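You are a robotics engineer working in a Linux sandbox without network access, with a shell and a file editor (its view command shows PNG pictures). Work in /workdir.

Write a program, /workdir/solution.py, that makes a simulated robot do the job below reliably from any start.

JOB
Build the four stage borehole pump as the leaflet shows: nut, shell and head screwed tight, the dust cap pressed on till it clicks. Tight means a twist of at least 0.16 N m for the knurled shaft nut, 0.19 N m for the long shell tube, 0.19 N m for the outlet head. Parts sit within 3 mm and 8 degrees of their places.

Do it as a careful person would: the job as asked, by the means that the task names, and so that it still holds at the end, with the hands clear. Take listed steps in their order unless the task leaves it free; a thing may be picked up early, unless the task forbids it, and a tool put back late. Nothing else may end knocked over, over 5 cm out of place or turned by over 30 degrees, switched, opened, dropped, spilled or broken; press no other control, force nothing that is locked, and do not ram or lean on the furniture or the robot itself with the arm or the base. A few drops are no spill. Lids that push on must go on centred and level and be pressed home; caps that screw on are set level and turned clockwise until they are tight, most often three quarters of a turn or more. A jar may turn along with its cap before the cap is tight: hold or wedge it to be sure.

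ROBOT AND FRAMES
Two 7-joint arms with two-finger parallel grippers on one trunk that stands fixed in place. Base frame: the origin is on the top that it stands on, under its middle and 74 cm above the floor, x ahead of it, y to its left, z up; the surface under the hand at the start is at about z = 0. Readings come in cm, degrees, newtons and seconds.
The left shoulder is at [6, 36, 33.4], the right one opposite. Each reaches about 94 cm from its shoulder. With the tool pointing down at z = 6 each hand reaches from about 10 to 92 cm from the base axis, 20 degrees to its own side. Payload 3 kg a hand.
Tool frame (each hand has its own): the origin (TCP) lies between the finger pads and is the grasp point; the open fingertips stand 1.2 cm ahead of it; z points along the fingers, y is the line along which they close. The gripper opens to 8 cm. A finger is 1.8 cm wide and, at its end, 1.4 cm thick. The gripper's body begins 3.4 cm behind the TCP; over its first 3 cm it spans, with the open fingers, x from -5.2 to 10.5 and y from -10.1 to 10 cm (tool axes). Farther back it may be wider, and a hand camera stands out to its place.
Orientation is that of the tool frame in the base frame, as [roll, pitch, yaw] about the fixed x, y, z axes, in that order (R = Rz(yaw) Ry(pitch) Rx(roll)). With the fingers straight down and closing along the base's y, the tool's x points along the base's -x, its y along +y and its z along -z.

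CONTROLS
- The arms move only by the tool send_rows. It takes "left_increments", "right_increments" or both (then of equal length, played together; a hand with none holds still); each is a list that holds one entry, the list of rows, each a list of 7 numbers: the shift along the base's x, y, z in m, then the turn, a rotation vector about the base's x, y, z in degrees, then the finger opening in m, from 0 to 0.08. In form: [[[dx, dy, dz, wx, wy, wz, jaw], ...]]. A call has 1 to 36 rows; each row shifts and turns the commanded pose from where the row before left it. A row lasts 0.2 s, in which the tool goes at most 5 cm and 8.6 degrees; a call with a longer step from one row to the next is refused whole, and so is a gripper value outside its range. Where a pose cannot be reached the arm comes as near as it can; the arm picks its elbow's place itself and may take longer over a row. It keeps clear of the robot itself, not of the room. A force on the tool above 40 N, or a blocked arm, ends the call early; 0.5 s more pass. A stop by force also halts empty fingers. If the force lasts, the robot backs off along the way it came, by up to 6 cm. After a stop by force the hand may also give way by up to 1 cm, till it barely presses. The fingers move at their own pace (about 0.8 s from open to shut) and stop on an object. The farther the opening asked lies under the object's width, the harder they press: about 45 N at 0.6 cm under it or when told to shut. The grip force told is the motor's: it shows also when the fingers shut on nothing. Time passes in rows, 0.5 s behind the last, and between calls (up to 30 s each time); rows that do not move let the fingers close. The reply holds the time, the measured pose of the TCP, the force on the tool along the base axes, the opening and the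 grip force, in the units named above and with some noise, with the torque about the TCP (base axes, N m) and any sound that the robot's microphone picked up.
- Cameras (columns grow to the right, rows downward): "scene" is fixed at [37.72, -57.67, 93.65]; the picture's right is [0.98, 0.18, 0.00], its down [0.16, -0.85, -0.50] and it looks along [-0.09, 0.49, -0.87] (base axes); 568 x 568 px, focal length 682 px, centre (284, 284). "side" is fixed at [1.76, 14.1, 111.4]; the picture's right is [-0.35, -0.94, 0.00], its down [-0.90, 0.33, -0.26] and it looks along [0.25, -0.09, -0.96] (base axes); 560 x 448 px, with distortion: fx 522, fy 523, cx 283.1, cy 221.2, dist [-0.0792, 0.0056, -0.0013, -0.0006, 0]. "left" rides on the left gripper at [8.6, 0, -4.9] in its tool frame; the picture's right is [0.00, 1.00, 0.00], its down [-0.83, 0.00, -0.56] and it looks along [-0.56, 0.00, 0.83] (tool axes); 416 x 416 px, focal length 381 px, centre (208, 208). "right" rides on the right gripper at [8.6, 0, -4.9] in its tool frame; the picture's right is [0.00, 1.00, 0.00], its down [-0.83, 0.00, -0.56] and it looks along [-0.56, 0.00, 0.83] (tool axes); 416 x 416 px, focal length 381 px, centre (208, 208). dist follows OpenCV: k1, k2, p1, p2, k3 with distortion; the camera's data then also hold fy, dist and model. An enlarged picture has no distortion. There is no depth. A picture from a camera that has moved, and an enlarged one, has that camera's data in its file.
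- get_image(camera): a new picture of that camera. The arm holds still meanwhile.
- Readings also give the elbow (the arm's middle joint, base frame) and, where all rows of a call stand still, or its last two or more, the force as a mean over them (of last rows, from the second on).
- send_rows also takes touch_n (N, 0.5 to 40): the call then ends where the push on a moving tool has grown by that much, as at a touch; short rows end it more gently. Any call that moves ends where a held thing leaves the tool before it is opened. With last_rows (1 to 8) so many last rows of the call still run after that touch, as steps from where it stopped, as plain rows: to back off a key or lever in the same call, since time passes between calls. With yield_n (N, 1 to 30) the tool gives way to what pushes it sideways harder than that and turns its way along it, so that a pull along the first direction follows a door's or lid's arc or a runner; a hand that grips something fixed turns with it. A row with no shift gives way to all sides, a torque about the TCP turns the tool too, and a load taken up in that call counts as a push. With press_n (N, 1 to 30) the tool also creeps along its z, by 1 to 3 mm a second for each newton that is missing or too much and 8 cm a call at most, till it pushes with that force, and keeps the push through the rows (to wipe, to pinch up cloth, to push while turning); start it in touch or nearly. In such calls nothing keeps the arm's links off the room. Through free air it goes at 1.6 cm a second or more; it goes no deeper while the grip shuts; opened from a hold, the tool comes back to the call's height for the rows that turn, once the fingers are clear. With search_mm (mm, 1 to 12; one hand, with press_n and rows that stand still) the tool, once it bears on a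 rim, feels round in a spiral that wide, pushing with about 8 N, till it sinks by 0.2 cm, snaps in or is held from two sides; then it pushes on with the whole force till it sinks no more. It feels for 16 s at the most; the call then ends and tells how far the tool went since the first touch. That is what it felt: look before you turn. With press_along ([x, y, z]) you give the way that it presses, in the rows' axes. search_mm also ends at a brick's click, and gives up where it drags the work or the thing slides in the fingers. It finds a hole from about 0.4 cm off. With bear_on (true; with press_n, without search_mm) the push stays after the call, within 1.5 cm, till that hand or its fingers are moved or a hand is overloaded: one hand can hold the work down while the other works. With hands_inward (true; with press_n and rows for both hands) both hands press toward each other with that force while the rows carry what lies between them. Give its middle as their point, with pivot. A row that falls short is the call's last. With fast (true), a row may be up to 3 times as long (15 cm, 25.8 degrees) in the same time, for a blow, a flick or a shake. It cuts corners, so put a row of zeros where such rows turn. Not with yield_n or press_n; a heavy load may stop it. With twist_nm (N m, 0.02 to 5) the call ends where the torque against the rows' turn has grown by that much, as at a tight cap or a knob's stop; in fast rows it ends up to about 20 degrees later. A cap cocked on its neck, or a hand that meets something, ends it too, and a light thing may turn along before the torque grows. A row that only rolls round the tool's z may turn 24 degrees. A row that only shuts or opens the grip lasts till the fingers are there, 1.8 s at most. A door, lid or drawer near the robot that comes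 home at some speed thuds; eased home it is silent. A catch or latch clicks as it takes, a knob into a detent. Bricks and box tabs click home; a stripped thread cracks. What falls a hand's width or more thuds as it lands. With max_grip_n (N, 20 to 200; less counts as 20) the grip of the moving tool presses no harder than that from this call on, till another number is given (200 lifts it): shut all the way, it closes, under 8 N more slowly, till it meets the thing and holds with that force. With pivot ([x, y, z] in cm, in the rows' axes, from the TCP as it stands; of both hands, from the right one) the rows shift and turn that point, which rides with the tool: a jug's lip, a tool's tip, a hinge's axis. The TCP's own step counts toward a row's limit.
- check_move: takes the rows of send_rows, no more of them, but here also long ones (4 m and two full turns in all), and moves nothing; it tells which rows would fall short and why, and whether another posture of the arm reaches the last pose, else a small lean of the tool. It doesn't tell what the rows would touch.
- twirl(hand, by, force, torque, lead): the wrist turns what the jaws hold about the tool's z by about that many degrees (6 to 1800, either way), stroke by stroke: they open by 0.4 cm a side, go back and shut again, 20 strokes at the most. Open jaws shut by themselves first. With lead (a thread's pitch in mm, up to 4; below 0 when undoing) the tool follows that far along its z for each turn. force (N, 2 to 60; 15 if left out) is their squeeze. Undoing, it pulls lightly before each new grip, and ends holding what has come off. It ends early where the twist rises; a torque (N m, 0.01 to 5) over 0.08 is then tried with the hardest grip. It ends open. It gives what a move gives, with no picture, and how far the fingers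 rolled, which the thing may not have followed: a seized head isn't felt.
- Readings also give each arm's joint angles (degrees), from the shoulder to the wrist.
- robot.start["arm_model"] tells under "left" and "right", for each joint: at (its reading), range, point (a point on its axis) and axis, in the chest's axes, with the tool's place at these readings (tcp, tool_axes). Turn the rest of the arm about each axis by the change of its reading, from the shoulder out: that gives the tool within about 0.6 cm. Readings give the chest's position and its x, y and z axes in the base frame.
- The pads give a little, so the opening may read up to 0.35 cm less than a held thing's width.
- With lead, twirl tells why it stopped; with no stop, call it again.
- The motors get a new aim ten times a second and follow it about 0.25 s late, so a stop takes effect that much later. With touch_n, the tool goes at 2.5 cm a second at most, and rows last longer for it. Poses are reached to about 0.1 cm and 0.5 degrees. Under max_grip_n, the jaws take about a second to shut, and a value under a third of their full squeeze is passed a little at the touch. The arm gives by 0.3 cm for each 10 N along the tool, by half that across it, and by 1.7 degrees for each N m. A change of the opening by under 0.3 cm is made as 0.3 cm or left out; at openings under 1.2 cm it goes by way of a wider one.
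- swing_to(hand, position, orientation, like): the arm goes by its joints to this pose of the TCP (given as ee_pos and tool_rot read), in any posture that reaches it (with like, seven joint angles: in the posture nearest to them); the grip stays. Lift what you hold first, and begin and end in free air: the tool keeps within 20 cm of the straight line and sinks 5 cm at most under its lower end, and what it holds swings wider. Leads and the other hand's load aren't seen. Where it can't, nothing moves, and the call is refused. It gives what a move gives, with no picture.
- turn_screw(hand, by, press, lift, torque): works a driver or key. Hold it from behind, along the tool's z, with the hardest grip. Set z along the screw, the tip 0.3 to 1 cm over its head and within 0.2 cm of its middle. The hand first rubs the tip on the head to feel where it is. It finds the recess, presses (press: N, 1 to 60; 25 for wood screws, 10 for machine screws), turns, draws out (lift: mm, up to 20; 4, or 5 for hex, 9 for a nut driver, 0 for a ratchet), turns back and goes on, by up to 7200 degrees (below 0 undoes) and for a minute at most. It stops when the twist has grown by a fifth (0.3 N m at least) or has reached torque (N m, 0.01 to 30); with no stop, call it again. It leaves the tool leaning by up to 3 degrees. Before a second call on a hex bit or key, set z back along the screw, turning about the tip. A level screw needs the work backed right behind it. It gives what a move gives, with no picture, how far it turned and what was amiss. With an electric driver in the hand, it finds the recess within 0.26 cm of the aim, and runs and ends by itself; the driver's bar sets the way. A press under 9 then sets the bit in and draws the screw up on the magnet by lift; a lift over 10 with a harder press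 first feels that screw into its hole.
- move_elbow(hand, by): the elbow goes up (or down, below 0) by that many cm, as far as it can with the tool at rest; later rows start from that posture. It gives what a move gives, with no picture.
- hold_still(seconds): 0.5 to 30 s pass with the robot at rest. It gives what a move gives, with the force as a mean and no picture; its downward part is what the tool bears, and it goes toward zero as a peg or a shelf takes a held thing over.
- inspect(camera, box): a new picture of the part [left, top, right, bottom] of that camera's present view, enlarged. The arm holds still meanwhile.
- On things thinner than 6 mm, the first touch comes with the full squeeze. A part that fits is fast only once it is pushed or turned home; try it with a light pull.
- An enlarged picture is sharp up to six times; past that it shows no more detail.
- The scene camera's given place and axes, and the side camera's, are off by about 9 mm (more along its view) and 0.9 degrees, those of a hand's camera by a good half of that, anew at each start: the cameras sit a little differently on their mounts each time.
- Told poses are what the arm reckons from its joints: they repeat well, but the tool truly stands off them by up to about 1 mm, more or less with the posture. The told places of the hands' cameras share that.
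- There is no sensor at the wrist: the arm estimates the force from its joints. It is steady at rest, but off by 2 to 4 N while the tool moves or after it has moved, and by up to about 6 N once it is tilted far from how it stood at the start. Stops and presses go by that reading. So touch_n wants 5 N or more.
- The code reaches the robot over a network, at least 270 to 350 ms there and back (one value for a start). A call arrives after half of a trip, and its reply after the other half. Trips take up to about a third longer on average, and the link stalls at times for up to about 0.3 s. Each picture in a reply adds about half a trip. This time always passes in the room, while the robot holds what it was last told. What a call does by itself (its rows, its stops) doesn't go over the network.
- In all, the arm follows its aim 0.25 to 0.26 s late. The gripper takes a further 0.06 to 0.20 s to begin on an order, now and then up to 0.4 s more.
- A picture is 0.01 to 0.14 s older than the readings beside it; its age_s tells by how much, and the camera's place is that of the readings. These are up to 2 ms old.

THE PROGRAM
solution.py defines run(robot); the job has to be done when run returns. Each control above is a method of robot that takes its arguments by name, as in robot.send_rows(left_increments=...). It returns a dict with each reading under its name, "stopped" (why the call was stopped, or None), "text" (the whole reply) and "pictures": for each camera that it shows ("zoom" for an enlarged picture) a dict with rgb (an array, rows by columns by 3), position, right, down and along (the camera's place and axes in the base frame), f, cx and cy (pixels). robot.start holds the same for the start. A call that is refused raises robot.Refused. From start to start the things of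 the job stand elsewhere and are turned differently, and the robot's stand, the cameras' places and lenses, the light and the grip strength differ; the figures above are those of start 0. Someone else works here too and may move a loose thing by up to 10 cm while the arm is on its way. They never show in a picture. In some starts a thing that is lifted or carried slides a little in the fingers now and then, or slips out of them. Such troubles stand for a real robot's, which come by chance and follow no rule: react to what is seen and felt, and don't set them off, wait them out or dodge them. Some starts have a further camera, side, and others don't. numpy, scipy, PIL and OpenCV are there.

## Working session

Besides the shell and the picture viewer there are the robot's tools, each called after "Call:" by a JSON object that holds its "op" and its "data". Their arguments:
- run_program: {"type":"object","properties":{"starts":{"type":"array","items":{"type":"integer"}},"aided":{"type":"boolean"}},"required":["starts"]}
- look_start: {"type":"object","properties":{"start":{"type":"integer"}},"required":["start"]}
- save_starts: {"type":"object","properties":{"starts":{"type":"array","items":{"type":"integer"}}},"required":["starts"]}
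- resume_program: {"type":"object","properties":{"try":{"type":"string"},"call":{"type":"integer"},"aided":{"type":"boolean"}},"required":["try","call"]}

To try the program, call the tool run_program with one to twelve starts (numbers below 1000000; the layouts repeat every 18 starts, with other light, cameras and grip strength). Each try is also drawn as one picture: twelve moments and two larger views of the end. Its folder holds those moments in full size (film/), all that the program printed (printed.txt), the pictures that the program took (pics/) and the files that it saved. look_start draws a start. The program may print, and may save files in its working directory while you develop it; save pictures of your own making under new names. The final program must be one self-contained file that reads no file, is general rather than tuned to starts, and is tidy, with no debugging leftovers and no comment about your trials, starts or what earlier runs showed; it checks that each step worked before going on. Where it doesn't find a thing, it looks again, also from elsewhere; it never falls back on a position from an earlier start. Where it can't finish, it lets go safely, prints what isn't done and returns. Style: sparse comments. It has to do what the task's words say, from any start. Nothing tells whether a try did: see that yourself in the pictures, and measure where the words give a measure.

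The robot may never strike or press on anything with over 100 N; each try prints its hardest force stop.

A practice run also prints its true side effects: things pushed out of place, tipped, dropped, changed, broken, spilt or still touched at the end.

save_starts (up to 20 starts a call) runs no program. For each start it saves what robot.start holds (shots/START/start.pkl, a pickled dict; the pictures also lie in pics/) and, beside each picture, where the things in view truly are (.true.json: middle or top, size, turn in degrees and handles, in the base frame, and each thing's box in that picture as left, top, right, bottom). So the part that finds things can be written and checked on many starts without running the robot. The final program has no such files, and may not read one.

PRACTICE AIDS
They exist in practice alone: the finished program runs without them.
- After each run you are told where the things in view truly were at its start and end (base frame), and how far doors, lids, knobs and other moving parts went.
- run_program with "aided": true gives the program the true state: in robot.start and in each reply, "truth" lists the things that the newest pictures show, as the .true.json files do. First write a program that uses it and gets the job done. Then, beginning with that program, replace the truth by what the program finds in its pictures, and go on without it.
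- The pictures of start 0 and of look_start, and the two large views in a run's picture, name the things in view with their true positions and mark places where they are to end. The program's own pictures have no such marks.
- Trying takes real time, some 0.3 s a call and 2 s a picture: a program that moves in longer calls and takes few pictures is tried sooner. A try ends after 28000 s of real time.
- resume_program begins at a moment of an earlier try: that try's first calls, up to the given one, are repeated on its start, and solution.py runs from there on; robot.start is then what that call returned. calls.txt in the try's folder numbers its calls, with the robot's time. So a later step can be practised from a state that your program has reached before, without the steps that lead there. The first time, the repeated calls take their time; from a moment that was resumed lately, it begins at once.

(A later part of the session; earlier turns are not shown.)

```bash
cd /workdir && cat src/i_hands.py
```

```text
# ---------------------------------------------------------------- picking and placing

# Leans of the hand with what each costs. At 45 degrees the shaft passes the palm, so a part can be lowered far down it.
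LEVEL = {0: 0.0}
STEEP = {0: 0.0, 20: 0.6, -20: 0.6, 10: 0.9, -10: 0.9, 32: 1.0, -27: 1.2, 45: 1.2, 50: 1.6, -31: 1.8, 55: 2.0}
DEEP = {45: 0.0, 50: 0.6, 55: 1.5}
BACKWARD = {-45: 0.0}
HOVER, LIFT, REGRASP = 8.0, 1.5, 3.5
Grasp = namedtuple('Grasp', 'cost hand yaw lean roll above')


def grasp_pose(thing, yaw, lean, roll=0):
    """The tool pose on a part; one that lies can also be taken with the hand rolled about it."""
    R = downward(yaw, lean)
    pad = R @ [-0.7 * np.clip(lean / 40, -1, 1), 0, 1.2] * [1, 1, 0]
    tip = 1.2 * abs(R[2, 2]) + 0.9 * abs(R[2, 0])
    if thing.upright():
        return thing.middle() * [1, 1, 0] - pad + (thing.p[2] + GRIPS[thing.kind][1] + tip - 0.3 * (lean < -40)) * UP, R
    waist, about = thing.p + WAISTS[thing.kind][1] * thing.R[:, 2], turn(roll * thing.R[:, 2])
    return waist + about @ (max(thing.floor + 0.2 + tip - waist[2], 0.1 + abs(roll) / 50) * (UP - pad / tip)), about @ R


def righting_grasps(thing):
    """Grasps of a part that is not upright, as (cost, yaw, lean, roll); those cost least that let it be set down the straightest."""
    tilt = thing.tilt()
    low, high = (-60, 90) if thing.kind == 'tube' else (-32, 58)
    sides = itertools.product(range(0, 360, 10), (-1, 1)) if tilt > 175 else [(thing.bearing(), -1), (thing.bearing() + 180, 1)]
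    rolls = (0, -12, 12, -22, 22) if thing.kind == 'tube' else (0,)
    for (yaw, sense), lean, roll in itertools.product(sides, (-31, -27, -12, 0, 20, 35, 45, 50, 56), rolls):
        after = lean + sense * tilt
        short = max(low - after, after - high, 0)
        if short < 125 and ball_gaps(placed(HAND_BALLS, *grasp_pose(thing, yaw, lean)), thing.balls()).min() > -0.2:
            yield short / 6 + abs(after) / 60 + abs(roll) / 10 + 0.4 * (not -30 < lean < 48), yaw, lean, roll


def opening_for(span):
    return min(span + 1.8, 8.0)


class Hands(Eyes):
    def __init__(self, robot):
        super().__init__(robot)
        self.span, self.failed = 0.0, []

    def has_failed(self, thing, hand, yaw, lean):
        """Whether a like approach to the part's place has come to nothing before."""
        return any((hand, lean) == (other, tilt) and abs(wrap(yaw - turned)) < 25 and np.linalg.norm(place - thing.middle()) < 1.5
                   for place, other, turned, tilt in self.failed)

    def approach(self, hand, q, thing, opening):
        """The posture at which a clear way to the grasp at q begins, or None."""
        arm = self.arms[hand]
        p, R, _ = arm.shape(q)
        rise = arm.follow(q, p + LIFT * UP, R)
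        for steep in (0, 0.7, 3) if rise is not None else ():
            way = arm.follow(rise[-1], p + LIFT * UP + (HOVER - LIFT) * unit(steep * UP - R[:, 2]), R)
            if way is not None and self.gaps(hand, way, thing, opening, True)[0].min() > 0.4:
                return way[-1]
        return None

    def best_grasp(self, thing, leans, limit=np.inf):
        """The handiest grasp under a limit of cost, or None."""
        best, opening = None, opening_for(thing.span())
        ways = [(extra, yaw, lean, 0) for lean, extra in leans.items() for yaw in range(0, 360, 10)]
        for extra, yaw, lean, roll in sorted(ways if thing.upright() else righting_grasps(thing)):
            p, R = grasp_pose(thing, yaw, lean, roll)
            if extra > limit or self.room.hand_gap(placed(hand_balls(opening), p, R), thing) < 0.25:
                continue
            for hand in HANDS:
                if self.has_failed(thing, hand, yaw, lean):
                    continue
                postures, costs = self.postures(hand, p, R, 0.25, skip=thing, opening=opening, alone=True)
                for q, cost in zip(postures[:6:2], costs[:6:2] + extra + 0.3 * (hand != self.hand)):
                    above = self.approach(hand, q, thing, opening) if cost < limit else None
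                    if above is not None:
                        best, limit = Grasp(cost, hand, yaw, lean, roll, above), cost
        return best

    def choose(self, things, leans):
        """The handiest of the things with its grasp, or None."""
        best = None
        for thing in things:
            grasp = self.best_grasp(thing, leans, best[1].cost if best else np.inf)
            best = (thing, grasp) if grasp else best
            if thing.either_way and not thing.upright():
                thing.swap_ends()
                grasp = self.best_grasp(thing, leans, best[1].cost if best else np.inf)
                best = (thing, grasp) if grasp else best
                if not grasp:
                    thing.swap_ends()
        return best

    def reachable(self, hand, *places):
        shifts = np.diff([self.aim[hand][0], *places], axis=0) / 100
        rows = [[*shift.tolist(), 0, 0, 0, min(self.jaw[hand], 8) / 100] for shift in shifts]
        return 'fall short' not in self.robot.check_move(**{hand + '_increments': [rows]})['text']

    def holds(self):
        return abs(self.width(self.hand) + 0.2 - self.span) < 0.5 and self.last[self.hand + '_finger_force'] > 8

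    def take(self, thing, grasp):
        """One try at a grasp; tells whether the thing is in hand."""
        _, hand, yaw, lean, roll, above = grasp
        print('==', thing.kind, thing.p.round(1), round(thing.tilt()), np.round(grasp[0], 2), hand, round(yaw), lean, roll, above.round())  # dev
        self.failed.append((thing.middle(), hand, yaw, lean))
        self.span = thing.span()
        try:
            self.use(hand)
            self.grip(hand, opening_for(self.span))
            self.travel(hand, above)
        except Trouble:
            print('amiss: no way')  # dev
            return False
        picture = self.snap(hand, thing.middle(), np.hypot(thing.shape.radius, thing.shape.height / 2) + 1.5)
        seen, support = locate(thing, picture, range(0, 60, 12) if thing.kind == 'impeller' and thing.upright() else [0])
        print('located', thing.kind, seen.middle().round(2), (seen.middle() - thing.middle()).round(2), round(support, 2))  # dev
        if support < (0.27 if thing.studied or thing.kind == 'tube' else 0.5):
            print(f'The {thing.kind} is not where it was seen.')
            self.look_again(thing)
            return False
        thing.p, thing.R = seen.p, seen.R
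        if 4 <= thing.tilt() <= 175:
            yaw += wrap(thing.bearing() - yaw, 180)
        p, R = grasp_pose(thing, yaw, lean, roll)
        hover, goal = self.aim[hand][0], p + picture.drift
        if not self.reachable(hand, goal + LIFT * UP, goal):
            print('amiss: barred')  # dev
            return False
        if self.line(hand, goal + LIFT * UP, R, 1.0, touch_n=9) or self.line(hand, goal, R, 0.5, touch_n=9):
            print(f'Something is in the way to the {thing.kind}.')
            self.line(hand, hover)
            return False
        self.trim(hand, goal, R)
        self.grip(hand, 0, max_grip_n=200)
        if self.holds():
            self.failed.pop()
            self.rows(hand, [np.r_[LIFT / 3 * UP, 0, 0, 0]] * 3)
        if self.holds():
            self.line(hand, hover, step=1.5)
        if not self.holds():
            print(f'The {thing.kind} did not stay in the fingers.')
            self.grip(hand, opening_for(self.span))
            self.line(hand, hover)
            self.look_again(thing)
            return False
        self.room.things.remove(thing)
        thing.p, thing.R = (thing.p - p) @ R, R.T @ thing.R
        self.held, self.load[hand] = thing, thing.balls()
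        return True

    def way_to_drag(self, thing):
        """A hand, its posture above a part, its pose on it and a shift towards the open bench, or None."""
        start = thing.middle() * [1, 1, 0] + max(thing.posts()[0][3] - 1.2, thing.floor + 0.5) * UP

        def merit(shift):
            balls = np.array([[*(start + t * shift)[:2], 3, thing.shape.radius] for t in np.linspace(0, 1, 7)])
            gaps = np.minimum.reduce([self.room.fixed_gaps(balls), self.room.stand_gaps(balls), self.room.loose_gaps(balls, thing) + 2])
            return min(gaps[-1], 7) + 4 * min(gaps.min() - min(gaps[0], 0), 0) - np.linalg.norm(start + shift - [34, 0, 0]) / 10

        shifts = [shift for length in (8, 4) for shift in sorted((length * heading(a) for a in range(0, 360, 20)), key=merit)[:-6:-1]]
        spots = [0 * UP] + [0.7 * thing.shape.radius * heading(a) for a in range(0, 360, 60)]
        for spot, roll, lean, yaw in itertools.product(spots, (0, 20, -20), (0, 20, -12, -20, 35, -28, 45), range(0, 360, 15)):
            R = downward(yaw, lean) @ turn([roll, 0, 0])
            p = start + spot - R @ [-0.7 * np.clip(lean / 40, -1, 1), 0, 1.2]
            if self.room.hand_gap(placed(hand_balls(0), p, R), thing) < 0.2:
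                continue
            for hand in (hand for hand in HANDS if not self.has_failed(thing, hand, yaw, lean)):
                for q in self.postures(hand, p, R, 0.2, skip=thing, opening=0, alone=True)[0][:1]:
                    above = self.approach(hand, q, thing, 0)
                    for shift in shifts if above is not None else ():
                        way = self.arms[hand].follow(q, p + shift, R)
                        if way is not None and self.gaps(hand, way, thing, 0, True)[0].min() > 0.1:
                            self.failed.append((thing.middle(), hand, yaw, lean))
                            return hand, above, p, R, shift
        return None

    def drag(self, thing):
        """Draws a part out of its place with the closed fingertips on its top."""
        way = self.way_to_drag(thing)
        if way is None:
            if not self.failed:
                raise Trouble(f'no way to take the {thing.kind}')
            self.failed = []
            return self.look_again(thing)
        hand, above, p, R, shift = way
        print('== drag', thing.kind, shift.round(1), hand, rotvec(R).round())  # dev
        self.use(hand)
        self.grip(hand, 0)
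        self.travel(hand, above)
        if not self.line(hand, p + 2 * UP, R, 1.0, touch_n=9):
            self.line(hand, p * [1, 1, 0] + (thing.floor + 1.7) * UP, R, 0.2, touch_n=6)
            before = self.aim[hand][0]
            self.rows(hand, [np.zeros(6)] * 3 + [np.r_[shift / 30, 0, 0, 0]] * 30, press_n=7, press_along=[0, 0, -1], touch_n=16)
            thing.p = thing.p + (self.aim[hand][0] - before) * [1, 1, 0]
        self.line(hand, self.aim[hand][0] + 5 * UP, step=1.0)
        self.look_again(thing)

    def blockers(self, wanted):
        """The fewest neighbours that have to go for one of the parts to be taken; none if that would not help."""
        things = self.room.things

        def apart(thing):
            return min(np.linalg.norm(thing.middle() - other.middle()) for other in wanted)

        def helps(gone):
            self.room.things = [thing for thing in things if thing not in gone]
            choice = self.choose(wanted, STEEP)
            self.room.things = things
            return choice is not None

        near = sorted((thing for thing in things if thing not in wanted and apart(thing) < 24), key=apart)
        gone = [thing for thing in near if self.choose([thing], STEEP)]
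        if not helps(gone):
            return []
        for thing in gone[::-1]:
            if helps([other for other in gone if other is not thing]):
                gone.remove(thing)
        return gone

    def make_room(self, wanted):
        """Puts a neighbour aside that is in the way of the hand, or else draws the part out of its place."""
        choice = self.choose(self.blockers(wanted), STEEP)
        print('== aside')  # dev
        if choice is None:
            self.drag(wanted[0])
        elif self.take(*choice):
            self.set_down(avoid=[thing.p for thing in wanted])

    def fetch(self, kind, leans):
        """Takes an upright part at one of the leans; one that lies, or stands badly, is first stood elsewhere."""
        for _ in range(24):
            wanted = [thing for thing in self.room.things if thing.kind == kind]
            if not wanted:
                self.search(kind)
                continue
            choice = self.choose(wanted, {lean: cost + REGRASP for lean, cost in STEEP.items()} | leans)
            if not choice:
                self.make_room(wanted)
                continue
            thing, grasp = choice
            final = thing.upright() and grasp.lean in leans
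            if self.take(thing, grasp):
                if final:
                    return
                self.set_down(leans=leans)
        raise Trouble(f'could not take a {kind}')

    def in_hand(self, picture):
        """Refines how the held part sits between the fingers; tells whether that is known and near to what it was."""
        thing, (p, R) = self.held, picture.tool
        neck = np.clip(([0, 0, 0.5] - thing.p) @ thing.R[:, 2], 0, thing.shape.height)

        def seat(x):
            Q = turn([x[3], x[4], 0]) @ thing.R @ turn([0, 0, x[5]])
            return thing.p + neck * (thing.R - Q)[:, 2] + x[:3], Q

        edges = sight(picture, thing.shape, lambda x: (p + R @ seat(x)[0], R @ seat(x)[1]))
        reaches = (0.3, 0.2, 0.15, 0.1, 0.06, 0.04, 0.025, 0.02)
        x, support = fit([edges], np.zeros(6), [0.2, 0.05, 0.1, 0.4, 0.6, 8], reaches[2:])
        slid, better = max((fit([edges], [0, 0, 0, 0, tilt, 0], [0.5, 0.05, 0.5, 1, 8, 8], reaches)
                            for tilt in np.linspace(-18, 18, 5 + 2 * int(neck / 4))), key=lambda result: result[1])
        print('   tight', x.round(2), round(support, 2), 'loose', slid.round(2), round(better, 2))  # dev
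        if better > support + 0.06:
            x, support = slid, better
        print('in hand', thing.kind, x.round(2), round(support, 2))  # dev
        if support > 0.35:
            thing.p, thing.R = seat(x)
            self.load[self.hand] = thing.balls()
        return support > 0.35 and np.linalg.norm(x[:3]) < 0.7 and abs(x[4]) < 7

    def pose_for(self, foot, yaw):
        """The tool pose near a yaw that has the held part upright with its foot at a place."""
        thing = self.held
        R = tipped(downward(yaw), thing.R[:, 2], UP)
        if thing.kind == 'impeller':
            x, y, _ = R @ thing.R[:, 0]
            R = turn([0, 0, wrap(self.base_yaw + self.phase - np.degrees(np.arctan2(y, x)), 60)]) @ R
        return foot - R @ thing.p, R

    def way_to(self, pose, depth, at_pump, surcharge=lambda yaw: 0):
        """The handiest way to lower the hand by depth to pose(yaw), as (cost, yaw, posture at its top), or None."""
        hand, best, limit = self.hand, None, np.inf
        arm = self.arms[hand]
        for yaw in range(0, 360, 20):
            p, R = pose(yaw)
            p = p + depth * UP
            postures, costs = self.postures(hand, p, R, 0.2)
            for q, cost in zip(postures[:6:2], costs[:6:2] + np.abs(postures[:6:2] - self.joints(hand)).max(1) / 150):
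                way = arm.follow(q, p - depth * UP, R) if cost < limit else None
                if way is not None and self.sweep_gap(way, at_pump) > (0.5 if at_pump else 0.2):
                    cost += strain(arm, way[-1]) / 2 + surcharge(yaw)
                    if cost < limit:
                        best, limit = (cost, yaw, q), cost
        return best

    def sweep_gap(self, way, at_pump):
        """Clearance of the arm without its load; at the pump the hand may come near to that."""
        pump, load = self.room.pump, self.load[self.hand]
        self.room.pump, self.load[self.hand] = [(*pump[0][:2], 0, 0)] if at_pump else pump, None
        gap = self.gaps(self.hand, way)[0].min()
        self.room.pump, self.load[self.hand] = pump, load
        return gap

    def carry(self, q):
        """Takes the held part to a posture; tells whether it is still in hand."""
        try:
            self.travel(self.hand, q)
        except Trouble:
            if self.holds():
                raise
        return self.holds()

    def let_go(self, opening):
        self.grip(self.hand, opening)
        self.held = self.load[self.hand] = None

    def give_up(self):
        """Opens and lifts a hand that has lost its part; returns where that happened."""
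        print(f'The {self.held.kind} slipped out on the way.')
        self.let_go(opening_for(self.span))
        self.line(self.hand, self.aim[self.hand][0] + 5 * UP, touch_n=9)
        return self.pose(self.hand)[0]

    def free_spots(self, radius, avoid):
        """Free places of the bench, the handiest first."""
        spots = np.array([[x, y, 0.0] for x in range(22, 50, 4) for y in range(-44, 45, 4)])
        balls = np.column_stack([spots + 3 * UP, np.full(len(spots), radius)])
        free = np.minimum.reduce([self.room.loose_gaps(balls), self.room.fixed_gaps(balls) - 4, self.room.stand_gaps(balls) - 8])
        for place in avoid:
            free = np.minimum(free, np.linalg.norm(spots - place, axis=1) - 20)
        handy = np.minimum(free, 8) - np.linalg.norm(spots - [38, 0.6 * self.arms[self.hand].shoulder[1], 0], axis=1) / 6
        return spots[[i for i in np.argsort(-handy) if free[i] > 2][:40]]

    def landing(self, tilt):
        """The hand's turn that brings the held part nearest to a tilt on the bench, the height of the part's middle, and the miss."""
        thing, balls = self.held, hand_balls(self.span)
        spare = np.where(np.arange(len(balls)) < len(HAND_BALLS), 0.45, 0.0)

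        def option(R):
            sag = thing.shape.sag(R @ thing.R)
            drop = max(((thing.middle() - balls[:, :3]) @ R[2] + balls[:, 3] + spare).max() - sag, 0)
            return R, sag + drop, abs(np.degrees(np.arccos(np.clip(R[2] @ thing.R[:, 2], -1, 1))) - tilt) + 25 * drop

        turns = [downward(0, lean) for lean in range(-60, 96)]
        turns += [tipped(R, thing.R[:, 2], UP) for R in turns if R[2] @ thing.R[:, 2] > 0.99]
        return min(map(option, turns), key=lambda option: option[2])

    def left_at(self, p, R, reversed_):
        """The held part as it rests when let go at a tool pose; of one that is being reversed, the far end is the top."""
        held = self.held
        thing = Thing(held.kind, p + R @ held.p, R @ held.R)
        thing.either_way = held.either_way and not reversed_
        if reversed_:
            thing.swap_ends()
        return thing

    def retaking_cost(self, thing, leans):
        load, self.load[self.hand] = self.load[self.hand], None
        choice = self.choose([thing], leans)
        self.load[self.hand] = load
        return choice[1].cost if choice else 12

    def set_down(self, tilt=0, leans=STEEP, avoid=()):
        """Puts the held part where it can be taken again at one of the leans, as near to a tilt as the hand allows."""
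        hand, thing = self.hand, self.held

        def pose(yaw):
            turned = turn([0, 0, yaw]) @ R
            return spot + height * UP - turned @ thing.middle(), turned

        self.in_hand(self.snap(hand))
        R, height, miss = self.landing(tilt)
        ways = []
        for rank, spot in enumerate(self.free_spots(max(thing.shape.radius, thing.shape.height / 2 * (tilt + miss > 10)), avoid)):
            again = functools.cache(lambda yaw: self.retaking_cost(self.left_at(*pose(yaw), tilt > 0), leans) if miss < 3 else 0)
            way = self.way_to(pose, 5, False, lambda yaw: again(yaw * (tilt > 0)))
            ways += [(way[0] + rank / 10, spot, *way[1:])] if way else []
            if ways and min(way[0] for way in ways) < 3.5 + rank / 5:
                break
        if not ways:
            raise Trouble(f'no place for the {thing.kind}')
        _, spot, yaw, above = min(ways, key=lambda way: way[0])
        if self.carry(above):
            self.in_hand(self.snap(hand))
            R, height, miss = self.landing(tilt)
            p, R = pose(yaw)
            print('set down', thing.kind, spot, 'tilt', round(np.degrees(np.arccos(np.clip(R[2] @ thing.R[:, 2], -1, 1)))), 'miss', round(miss, 1), 'cost', round(_, 1))  # dev
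            self.line(hand, p + 1.2 * UP, R, 1.0, touch_n=9)
        if not self.holds():
            return self.search(thing.kind, self.give_up())
        self.line(hand, p - 0.6 * (miss < 3) * UP, R, 0.2, touch_n=6)
        thing = self.left_at(p, R, tilt > 0)
        self.let_go(opening_for(self.span))
        self.line(hand, p + 5 * UP, step=1.0)
        self.room.things.append(thing)
        if miss >= 3:
            self.look_again(thing)
```

```bash
cd /workdir && cat src/f_bot.py src/h_eyes.py
```

```text
# ---------------------------------------------------------------- motion

SWING_APART = 9.5


def strain(arm, q):
    """How awkward postures are."""
    tight = np.maximum(20 - np.minimum(q - arm.low, arm.high - q), 0)
    stretch = np.maximum(STRAIGHT_ELBOW + 30 - q[..., 3], 0)
    return ((tight ** 2).sum(-1) + stretch ** 2) / 200 + (np.abs(q[..., 2]) + np.abs(q[..., 4])) / 60 + (q[..., 4] / 60) ** 2


class Body:
    """The robot, its last readings and what it knows of the room."""

    def __init__(self, robot):
        self.robot = robot
        self.last = robot.start
        self.arms = {hand: Arm(robot.start, hand) for hand in HANDS}
        self.room = Room(self.arms)
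        self.aim = {hand: self.pose(hand) for hand in HANDS}
        self.jaw = {hand: self.width(hand) for hand in HANDS}
        self.load = dict.fromkeys(HANDS)
        self.stations, self.events = {}, []
        for hand in HANDS:
            self.room.admit(self.balls(hand, self.joints(hand)))
        self.parked = {'left': np.array([0, -32, 0, 115, 0, 90, -20.0]), 'right': np.array([-40, -30, 0, 136, 0, 74, 0.0])}

    def pose(self, hand):
        return (np.array(self.last[hand + '_ee_pos']),
                Rotation.from_euler('xyz', self.last[hand + '_tool_rot'], degrees=True).as_matrix())

    def joints(self, hand):
        return np.array(self.last[hand + '_joint angles'])

    def width(self, hand):
        return self.last[hand + '_grip_width']

    def twist(self, hand):
        return self.last[hand + '_wrist_torque'][2]

    def balls(self, hand, q):
        p, R, links = self.arms[hand].shape(q)
        return np.vstack([links, placed(hand_balls(self.width(hand), self.load[hand]), p, R)])

    def call(self, name, **arguments):
        try:
            self.last = getattr(self.robot, name)(**arguments)
        except self.robot.Refused as refusal:
            raise Trouble(f'{name} was refused: {refusal}') from None
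        for line in self.last['text'].splitlines():
            if line.startswith('heard') or 'leant on' in line:
                self.events.append(line)
                print(line.capitalize() + '.')
        return self.last

    def rows(self, hand, rows, **options):
        """Plays rows of shift (cm) and turn; returns why they were stopped, or None."""
        for first in range(0, len(rows), 36):
            part = np.array(rows[first:first + 36], float)
            sent = [[*(row[:3] / 100).tolist(), *row[3:].tolist(), min(self.jaw[hand], 8) / 100] for row in part]
            reply = self.call('send_rows', **{hand + '_increments': [sent]}, **options)
            p, R = self.aim[hand]
            for row in part:
                p, R = p + row[:3], turn(row[3:]) @ R
            short = 'press_n' not in options and np.linalg.norm(p - self.pose(hand)[0]) > 1
            self.aim[hand] = self.pose(hand) if reply['stopped'] or short or 'press_n' in options else (p, R)
            if reply['stopped'] or short:
                return reply['stopped'] or f'the {hand} hand fell short'
        return None

    def steps(self, hand, p, R=None, step=3.0):
        p0, R0 = self.aim[hand]
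        shift, swing = p - p0, np.zeros(3) if R is None else rotvec(R @ R0.T)
        count = int(max(np.linalg.norm(shift) / step, np.linalg.norm(swing) / 8)) + 1
        return [np.r_[shift, swing] / count] * count

    def line(self, hand, p, R=None, step=3.0, **options):
        return self.rows(hand, self.steps(hand, p, R, step), **options)

    def trim(self, hand, p, R):
        """Works off what the arm lacks of a pose."""
        for _ in range(3):
            at, turned = self.pose(hand)
            if np.linalg.norm(p - at) < 0.045 and np.linalg.norm(rotvec(R @ turned.T)) < 0.35:
                return
            self.line(hand, self.aim[hand][0] + 0.8 * (p - at), turn(0.8 * rotvec(R @ turned.T)) @ self.aim[hand][1])

    def grip(self, hand, opening, **options):
        self.jaw[hand] = opening
        self.rows(hand, [np.zeros(6)], **options)
        return self.width(hand)

    def gaps(self, hand, q, skip=None, opening=None, alone=False):
        """Clearance of postures, overall and to the other arm; alone takes that one as parked."""
        other = HANDS[hand == 'left']
        balls = self.balls(other, self.parked[other] if alone else self.joints(other))
        tool = hand_balls(self.width(hand) if opening is None else opening, self.load[hand])
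        return self.room.gap(hand, np.atleast_2d(q), tool, balls, skip)

    def postures(self, hand, p, R, need=0.5, **options):
        """Clear postures for a pose, the best first, with their costs."""
        arm = self.arms[hand]
        q = arm.postures(p, R, 2.0)
        q = q[np.argsort(strain(arm, q))]
        for batch in filter(len, (q[:24], q[24::3])):
            gap, apart = self.gaps(hand, batch, **options)
            cost = strain(arm, batch) + 0.3 * np.maximum(3 - gap, 0) + 2 * np.maximum(1 - gap, 0) + 0.1 * np.maximum(SWING_APART - apart, 0)
            order = [i for i in np.argsort(cost) if gap[i] > need]
            if order:
                return batch[order], cost[order]
        return q[:0], np.zeros(0)

    def clear(self, hand, q, margin, apart=0.0):
        """Whether a run of postures keeps a margin, of which less is asked near ends that are tight themselves."""
        gap, between = self.gaps(hand, q)
        travel = np.abs(q - q[0]).max(1)
        ends = np.minimum(gap[0] + travel / 30, gap[-1] + (travel[-1] - travel) / 30) - 0.3
        return bool((gap >= np.minimum(margin, ends)).all() and between.min() > apart)

    def clear_swing(self, hand, a, b, margin, shunned):
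        if any(np.abs(end - q).max() < 4 for q in shunned for end in (a, b)):
            return False
        t = np.linspace(0, 1, int(np.abs(b - a).max() / 2.5) + 3)[:, None]
        q = a + t * (b - a)
        p, R, _ = self.arms[hand].shape(q)
        if (np.linalg.norm(p - p[0] - t * (p[-1] - p[0]), axis=1).max() > 16 or p[:, 2].min() < min(p[[0, -1], 2]) - 3
                or R[:, 2, 2].max() > R[[0, -1], 2, 2].max() + 0.25):
            return False
        return self.clear(hand, q, margin, SWING_APART)

    def waypoints(self, hand):
        if hand not in self.stations:
            arm, found = self.arms[hand], []
            for reach, bearing, z, yaw in itertools.product((36, 52), range(-110, 111, 22), (15, 26, 40), (-70, 0, 70)):
                q = arm.postures(arm.shoulder * [1, 1, 0] + reach * heading(bearing) + z * UP, downward(bearing + yaw))
                if len(q):
                    elbow = arm.frames(q)[0][:, 3, 1]
                    found.append(q[np.argmin(strain(arm, q) + 0.3 * np.maximum(elbow - self.room.wall_y + 12, 0))])
            self.stations[hand] = np.array(found)
        return self.stations[hand]

    def escapes(self, hand, q, margin, tries):
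        """A tree of clear straight ways from q, as postures and the index of each one's parent."""
        arm, chance = self.arms[hand], np.random.default_rng(tries)
        p, R, _ = arm.shape(q)
        out, home = unit((p - arm.shoulder) * [1, 1, 0]), unit(([36, arm.shoulder[1] / 4, 0] - p) * [1, 1, 0])
        shifts = [8 * UP, 16 * UP, 26 * UP, 10 * out + 5 * UP, 14 * out + 18 * UP, -10 * R[:, 2] + 2 * UP, -12 * out + 8 * UP]
        shifts += [length * home + rise * UP for length, rise in ((7, 3), (14, 2), (14, 8), (22, 5), (22, 16), (30, 12))]
        if self.load[hand] is not None:
            shifts += [8 * heading(bearing) for bearing in range(0, 360, 60)]
        nodes, parents, scores = [q], [None], [0.0]
        for i in range(len(shifts) + tries):
            if i < len(shifts):
                parent, shift, swing = 0, shifts[i], np.zeros(3)
            else:
                parent = int(np.argmax(scores + chance.normal(0, 4, len(scores))))
                shift, swing = chance.normal(0, 7, 3) + 3 * UP, chance.normal(0, 1, 3) * [8, 8, 20]
            p, R, _ = arm.shape(nodes[parent])
            way = arm.follow(nodes[parent], p + shift, turn(swing) @ R)
            if way is not None and self.clear(hand, way, margin):
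                gap, apart = self.gaps(hand, way[-1])
                if gap[0] > margin:
                    nodes.append(way[-1])
                    parents.append(parent)
                    scores.append(min(gap[0], 6) + min(apart[0], 14) - strain(arm, way[-1]))
        return nodes, parents

    def route(self, hand, goal, margin, tries, shunned):
        """Legs (straight or not, posture) to the goal, by a lazy search over waypoints; None if there is no way."""
        arm, start = self.arms[hand], self.joints(hand)
        way = arm.follow(start, *arm.shape(goal)[:2]) if np.abs(goal - start).max() < 45 else None
        if way is not None and np.abs(way[-1] - goal).max() < 12 and self.clear(hand, way, margin):
            return [(True, goal)]
        if self.clear_swing(hand, start, goal, margin, shunned):
            return [(False, goal)]
        (exits, after), (entries, before) = (self.escapes(hand, q, margin, tries) for q in (start, goal))
        stations, end = self.waypoints(hand), len(exits)
        nodes = np.vstack([*exits, *entries, stations[self.gaps(hand, stations)[0] > margin]])
        straight = {(a, b) for b, a in enumerate(after) if b} | {(end + a, end + b) for a, b in enumerate(before) if a}
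        cost = np.linalg.norm((nodes[:, None] - nodes) * [1, 1, 0.8, 1, 0.5, 0.5, 0.3], axis=-1) + 20
        if self.load[hand] is not None:
            cost += 4 * np.maximum(arm.shape(nodes)[0][:, 2] - 18, 0)
        usable = np.flatnonzero(self.gaps(hand, nodes)[1] > SWING_APART)
        queue, reached = [(0.0, 0.0, [0])], set()
        for _ in range(600):
            while queue and queue[0][2][-1] in reached:
                heapq.heappop(queue)
            if not queue:
                break
            _, spent, path = heapq.heappop(queue)
            node = path[-1]
            if node and tuple(path[-2:]) not in straight and not self.clear_swing(hand, *nodes[path[-2:]], margin, shunned):
                continue
            if node == end:
                return [(leg in straight, nodes[leg[1]]) for leg in zip(path, path[1:])]
            reached.add(node)
            for other in {b for a, b in straight if a == node} | set(usable if node in usable else ()):
                total = spent + cost[node, other]
                heapq.heappush(queue, (total + 1.3 * cost[other, end] * (other != end), total, path + [int(other)]))
        return None

    def travel(self, hand, goal):
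        shunned = []
        for _ in range(8):
            routes = (self.route(hand, goal, *effort, shunned) for effort in ((2.0, 0), (2.0, 40), (0.7, 0), (0.7, 120)))
            route = next(filter(None, routes), None)
            for straight, q in route or ():
                p, R, _ = self.arms[hand].shape(q)
                if straight:
                    stopped = self.line(hand, p, R)
                else:
                    angles = Rotation.from_matrix(R).as_euler('xyz', degrees=True)
                    try:
                        reply = self.call('swing_to', hand=hand, position=p.tolist(), orientation=angles.tolist(), like=q.tolist())
                    except Trouble:
                        shunned += [q] + [self.joints(hand)] * (len(shunned) > 0)
                        break
                    stopped = reply['stopped']
                    self.aim[hand] = self.pose(hand) if stopped else (p, R)
                if stopped:
                    raise Trouble(stopped)
            else:
                if route:
                    return
                break
        raise Trouble(f'no clear way for the {hand} arm')

    def park(self, hand):
        if np.abs(self.joints(hand) - self.parked[hand]).max() > 12:
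            self.travel(hand, self.parked[hand])


# ---------------------------------------------------------------- looking

SURVEY = [('right', 42, -14), ('right', 44, -42), ('right', 16, -44), ('right', 10, -14), ('right', 12, 14),
          ('left', 42, 14), ('left', 44, 42), ('left', 22, 42)]
SECOND_LOOK = [('left', 32, 46), ('left', 54, 32), ('left', 28, 24), ('left', 8, 22), ('left', 46, 2), ('right', 26, 0),
               ('right', 6, -22), ('right', 28, -28), ('right', 54, -30), ('right', 30, -50)]
PHASES = np.arange(0, 60, 3)


def view_pose(target, bearing, elevation, distance):
    """The tool pose whose camera looks at the target."""
    R = downward(bearing, elevation - 55.8)
    return target - R @ (CAMERA_AT + distance * CAMERA_AXES[:, 2]), R


class Eyes(Body):
    def __init__(self, robot):
        super().__init__(robot)
        self.mount = {hand: np.zeros(6) for hand in HANDS}
        self.base = {}
        self.base_yaw, self.phase, self.phase_marks = 0.0, None, np.zeros(len(PHASES))
        self.hand, self.held = 'right', None
        self.fitted, self.pump = [], pump_shape()

    def use(self, hand):
        self.park(HANDS[hand == 'left'])
        self.hand = hand

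    def snap(self, hand, around=None, half=None):
        """A picture from a hand's camera, enlarged round a point if one is given."""
        self.call('hold_still', seconds=0.5)
        p, R = self.pose(hand)
        if around is None:
            reply = self.robot.get_image(camera=hand)
        else:
            seen = (around - p - R @ CAMERA_AT) @ R @ CAMERA_AXES
            size = np.clip(CAMERA_F * half / seen[2], 36, CAMERA_MIDDLE)
            u, v = np.clip(CAMERA_MIDDLE + CAMERA_F * seen[:2] / seen[2], size, 2 * CAMERA_MIDDLE - size)
            reply = self.robot.inspect(camera=hand, box=[int(c) for c in (u - size, v - size, u + size, v + size)])
        picture = Picture(next(iter(reply['pictures'].values())), self.mount[hand], self.width(hand))
        picture.hand, picture.drift = hand, p - picture.tool[0]
        other = HANDS[hand == 'left']
        picture.arms = np.vstack([self.arms[hand].shape(self.joints(hand))[2][:21], self.balls(other, self.joints(other))])
        return picture

    def vantage(self, hand, target, distance, elevations, bearings=range(0, 360, 30)):
        """Goes to the handiest pose from which the camera has a free view of the target."""
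        arm, other = self.arms[hand], HANDS[hand == 'left']
        blockers = np.vstack([self.arms[other].shape(self.parked[other])[2], self.room.mast])
        best = None
        for (rank, elevation), bearing in itertools.product(enumerate(elevations), bearings):
            p, R = view_pose(target, bearing, elevation, distance)
            if best and 0.5 * rank > best[0] or self.room.hand_gap(placed(hand_balls(8), p, R)) < 1.5:
                continue
            q, cost = self.postures(hand, p, R, 1.0, alone=True)
            if len(q):
                ray = np.linspace(np.r_[p + R @ CAMERA_AT, 0], np.r_[target, 0], 12)[2:]
                free = min(ball_gaps(ray, np.vstack([blockers, arm.shape(q[0])[2][:21]])).min(), 6,
                           3 * self.room.fixed_gaps(ray[:-2]).min())
                cost = cost[0] + 0.5 * rank + 0.3 * (6 - free) + np.abs(q[0] - self.joints(hand)).max() / 100
                if best is None or cost < best[0]:
                    best = cost, q[0]
        if best is None:
            raise Trouble(f'the {hand} camera has no view of {np.round(target)}')
        self.use(hand)
        self.travel(hand, best[1])

    def two_views(self, hand, target, distance, elevations, half):
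        """Enlarged pictures of a place from two sides, or from one if the arm gets to no other."""
        self.vantage(hand, target, distance, elevations, range(0, 360, 20))
        pictures = [self.snap(hand, target, half)]
        try:
            self.vantage(hand, target, distance, elevations, yaw_of(self.pose(hand)[1]) + np.array([-110, -90, -70, 70, 90, 110]))
        except Trouble:
            return pictures
        return pictures + [self.snap(hand, target, half)]

    def calibrate(self, hand, base):
        """Finds how the camera sits on its hand, where that hand has the pump's axis, and how the shaft's hexagon is turned."""
        ahead = np.degrees(np.arctan2(*(base - self.arms[hand].shoulder)[1::-1]))
        outward = -np.sign(ahead)
        pictures = []
        self.use(hand)
        for yaw, lean, height, back in ((90, 0, 0.5, 0), (0, 25, 13, 0), (-90, 0, 0.5, 0), (-20, -22, 0, 10)):
            for share, aside in itertools.product((1, 0.7, 0.4), (0, 25, -25)):
                R = downward(ahead + outward * yaw + aside, share * lean)
                q, _ = self.postures(hand, base + (SHAFT_TOP + 3 + share * height) * UP - back * heading(yaw_of(R)), R)
                if len(q):
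                    self.travel(hand, q[0])
                    pictures.append(self.snap(hand, base + 9 * UP, 13))
                    break
        if len(pictures) < 3:
            raise Trouble(f'the {hand} hand does not get round the pump')

        def sights(shape):
            return [Sight(picture, shape, lambda x, picture=picture: picture.relative(x[:3], turn([0, 0, x[3]]), x[4:]))
                    for picture in pictures]

        guess, leeway = np.r_[base[:2], 0, self.base_yaw, np.zeros(6)], np.array([1, 1, 0.01, 2, 1, 1, 1, 0.5, 0.5, 0.5])
        x, support = fit(sights(pump_shape()), guess, leeway, (0.7, 0.5, 0.35, 0.25, 0.15, 0.1, 0.06))
        self.phase_marks += [fit(sights(Shape(SHAFT_OUTLINE, lines=hexagon(phase), core=0.45)), x, leeway / 100, [0.02])[1]
                             for phase in PHASES]
        self.phase = PHASES[np.argmax(ndimage.gaussian_filter1d(self.phase_marks, 1, mode='wrap'))]
        print('phase', self.phase, np.round(self.phase_marks, 2))  # dev
        x, support = fit(sights(pump_shape((), self.phase)), x, leeway, (0.06, 0.04, 0.03), guess)
        print('calibrated', hand, x.round(3), support)  # dev
        if support < 0.3:
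            raise Trouble(f'the {hand} camera does not make out the pump base')
        self.base[hand], self.base_yaw, self.mount[hand] = x[:3], x[3], x[4:]

    def views(self, views):
        """Pictures of the bench from high up, of those places that the arms get to."""
        for hand, x, y in views:
            try:
                self.vantage(hand, np.array([x, y, 0.0]), 46, (85, 72, 60, 50))
            except Trouble:
                continue
            yield self.snap(hand)

    def missing(self):
        counts = Counter(NEEDED)
        counts.subtract([kind for kind, _ in self.fitted] + [thing.kind for thing in [*self.room.things, self.held] if thing])
        return +counts

    def sightings(self, pictures, kinds):
        """What the pictures show, in the usual poses, of parts that are not accounted for."""
        return [(mark, thing) for picture in pictures for mark, thing in find_things(picture, self.room, kinds)
                if not any(thing.overlaps(other) for other in self.room.things)]

    def bodies(self):
        return [(self.pump, self.base[self.hand], np.eye(3))] + [(thing.shape, thing.p, thing.R) for thing in self.room.things]

    def study(self, guess):
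        """Looks closely at where a part seems to be; returns it as it rests there, or None."""
        size = np.hypot(guess.shape.radius, guess.shape.height / 2)
        for hand in (self.hand, HANDS[self.hand == 'left']):
            try:
                pictures = self.two_views(hand, guess.middle(), 17 + 2 * size, (58, 70, 48, 85), size + 3)
                break
            except Trouble:
                continue
        else:
            return None
        covers = [body for body in self.bodies() if np.linalg.norm(body[1] - guess.middle()) < size + body[0].height + 3]
        thing, support = posed(guess.kind, pictures, guess.middle(), covers)
        middle = thing.middle()
        low = middle[2] - thing.shape.sag(thing.R)
        print('studied', thing.kind, middle.round(2), 'tilt', round(thing.tilt()), 'to', round(thing.bearing()), 'low', round(low, 2),  # dev
              round(support, 2), [plausible(thing, picture) for picture in pictures])  # dev
        known = any(np.linalg.norm(other.middle() - middle) < 0.8 for other in self.room.things if other.kind == thing.kind)
        if support < 0.4 or known or not -0.5 < low < 5 or not any(plausible(thing, picture) for picture in pictures):
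            return None
        if abs(thing.R[2, 2]) > 0.997:
            thing.R = tipped(thing.R, UP, np.sign(thing.R[2, 2]) * UP)
        thing.floor = max(low * (low > 0.3), 0.7 * (self.room.off_plate(thing) < 1.2))
        thing.p = middle - low * (low <= 0.3) * UP - thing.R[:, 2] * thing.shape.height / 2
        thing.studied = True
        return thing

    def search(self, kind, near=None):
        """Looks for a part that is missing, first round a place."""
        views, dismissed = SURVEY + SECOND_LOOK, []
        if near is not None:
            views = sorted(views, key=lambda view: np.hypot(view[1] - near[0], view[2] - near[1]))
            views = [(self.hand, *near[:2])] + views[:2] + [(HANDS[self.hand == 'left'], *near[:2])] + views[2:]
        for picture in self.views(views):
            guesses = sorted(self.sightings([picture], [kind]), key=lambda found: -found[0])[:2]
            strays = find_strays(picture, self.room, kind, self.bodies())
            print('strays', kind, [(round(s, 2), t.middle().round(1).tolist(), round(t.tilt())) for s, t in guesses + strays[:4]])  # dev
            for _, guess in guesses + strays[:2]:
                if not any(guess.overlaps(other) for other in dismissed):
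                    thing = self.study(guess)
                    if thing:
                        self.room.things.append(thing)
                        return
                    dismissed.append(guess)
        raise Trouble(f'a {kind} is nowhere to be seen')

    def look_again(self, thing):
        """Finds out where and how a part really rests."""
        self.room.things.remove(thing)
        seen = self.study(thing)
        if seen is None:
            return self.search(thing.kind, thing.middle())
        if seen.either_way and not seen.upright() and seen.R[:, 2] @ thing.R[:, 2] < 0:
            seen.swap_ends()
        seen.either_way = thing.either_way
        self.room.things.append(seen)

    def look_round(self):
        pictures = list(self.views(SURVEY))
        base = find_base(pictures)
        if base is None:
            base = find_base(list(self.views(SECOND_LOOK)))
        if base is None:
            raise Trouble('the pump base is nowhere to be seen')
        self.base_yaw = base[3]
        self.room.settle(base[:3], base[3])
        for hand in HANDS:
            self.calibrate(hand, base[:3])
        self.room.settle(self.base[self.hand], self.base_yaw)
        for picture in pictures:
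            picture.p, picture.R = picture.mounted(self.mount[picture.hand])
        self.room.things = sort_out(self.sightings(pictures, NEEDED), NEEDED)
        print('found', len(self.room.things), self.missing())  # dev
        while self.missing():
            self.search(next(iter(self.missing())))
```

```bash
cd /workdir && tail -75 runs/046_start200/calls.txt | cut -c1-230; cat keep/full.py
```

```text
588 1307.5 s send_rows
589 1308.7 s send_rows
590 1309.9 s send_rows
591 1311.2 s send_rows
592 1312.5 s send_rows
593 1313.5 s send_rows
594 1314.6 s send_rows
595 1329.3 s twirl
596 1330.7 s send_rows
597 1332.0 s send_rows
598 1333.2 s send_rows
599 1334.4 s send_rows
600 1335.7 s send_rows
601 1336.9 s send_rows
602 1338.2 s send_rows
603 1339.6 s send_rows
604 1340.7 s send_rows
605 1341.9 s send_rows
606 1343.9 s swing_to
607 1345.3 s hold_still
608 1345.6 s inspect
609 1348.4 s swing_to
610 1349.8 s hold_still
611 1350.1 s inspect
612 1355.8 s send_rows
613 1357.7 s swing_to
614 1358.7 s send_rows
615 1361.3 s send_rows
616 1363.1 s send_rows
617 1364.4 s send_rows
618 1365.6 s send_rows
619 1366.8 s send_rows
620 1368.7 s swing_to
621 1370.0 s hold_still
622 1370.4 s inspect
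623 1373.6 s swing_to
624 1374.9 s hold_still
625 1375.3 s inspect
626 1380.9 s send_rows
627 1382.7 s swing_to
628 1383.7 s send_rows
629 1386.3 s send_rows
630 1388.2 s send_rows
631 1390.0 s send_rows
632 1392.5 s send_rows
633 1393.7 s send_rows
634 1395.5 s swing_to
635 1396.8 s hold_still
636 1397.2 s inspect
637 1400.4 s swing_to
638 1401.8 s hold_still
639 1402.1 s inspect
640 1407.8 s send_rows
641 1409.6 s swing_to
642 1410.7 s send_rows
643 1413.1 s send_rows
644 1414.5 s send_rows
645 1415.9 s send_rows
646 1417.6 s send_rows
647 1418.9 s send_rows
648 1420.8 s swing_to
649 1422.2 s hold_still
650 1422.5 s inspect
651 1425.9 s swing_to
652 1427.2 s hold_still
653 1427.5 s inspect
654 1433.6 s send_rows
655 1435.3 s swing_to
656 1436.3 s send_rows
657 1438.8 s send_rows
658 1440.2 s send_rows
659 1441.6 s send_rows
660 1443.0 s send_rows
661 1444.3 s send_rows
662 1448.2 s swing_to
import sys; sys.path.insert(0,'/workdir')
import dev; dev.load(globals()); exec(open('/workdir/xp3.py').read())
```

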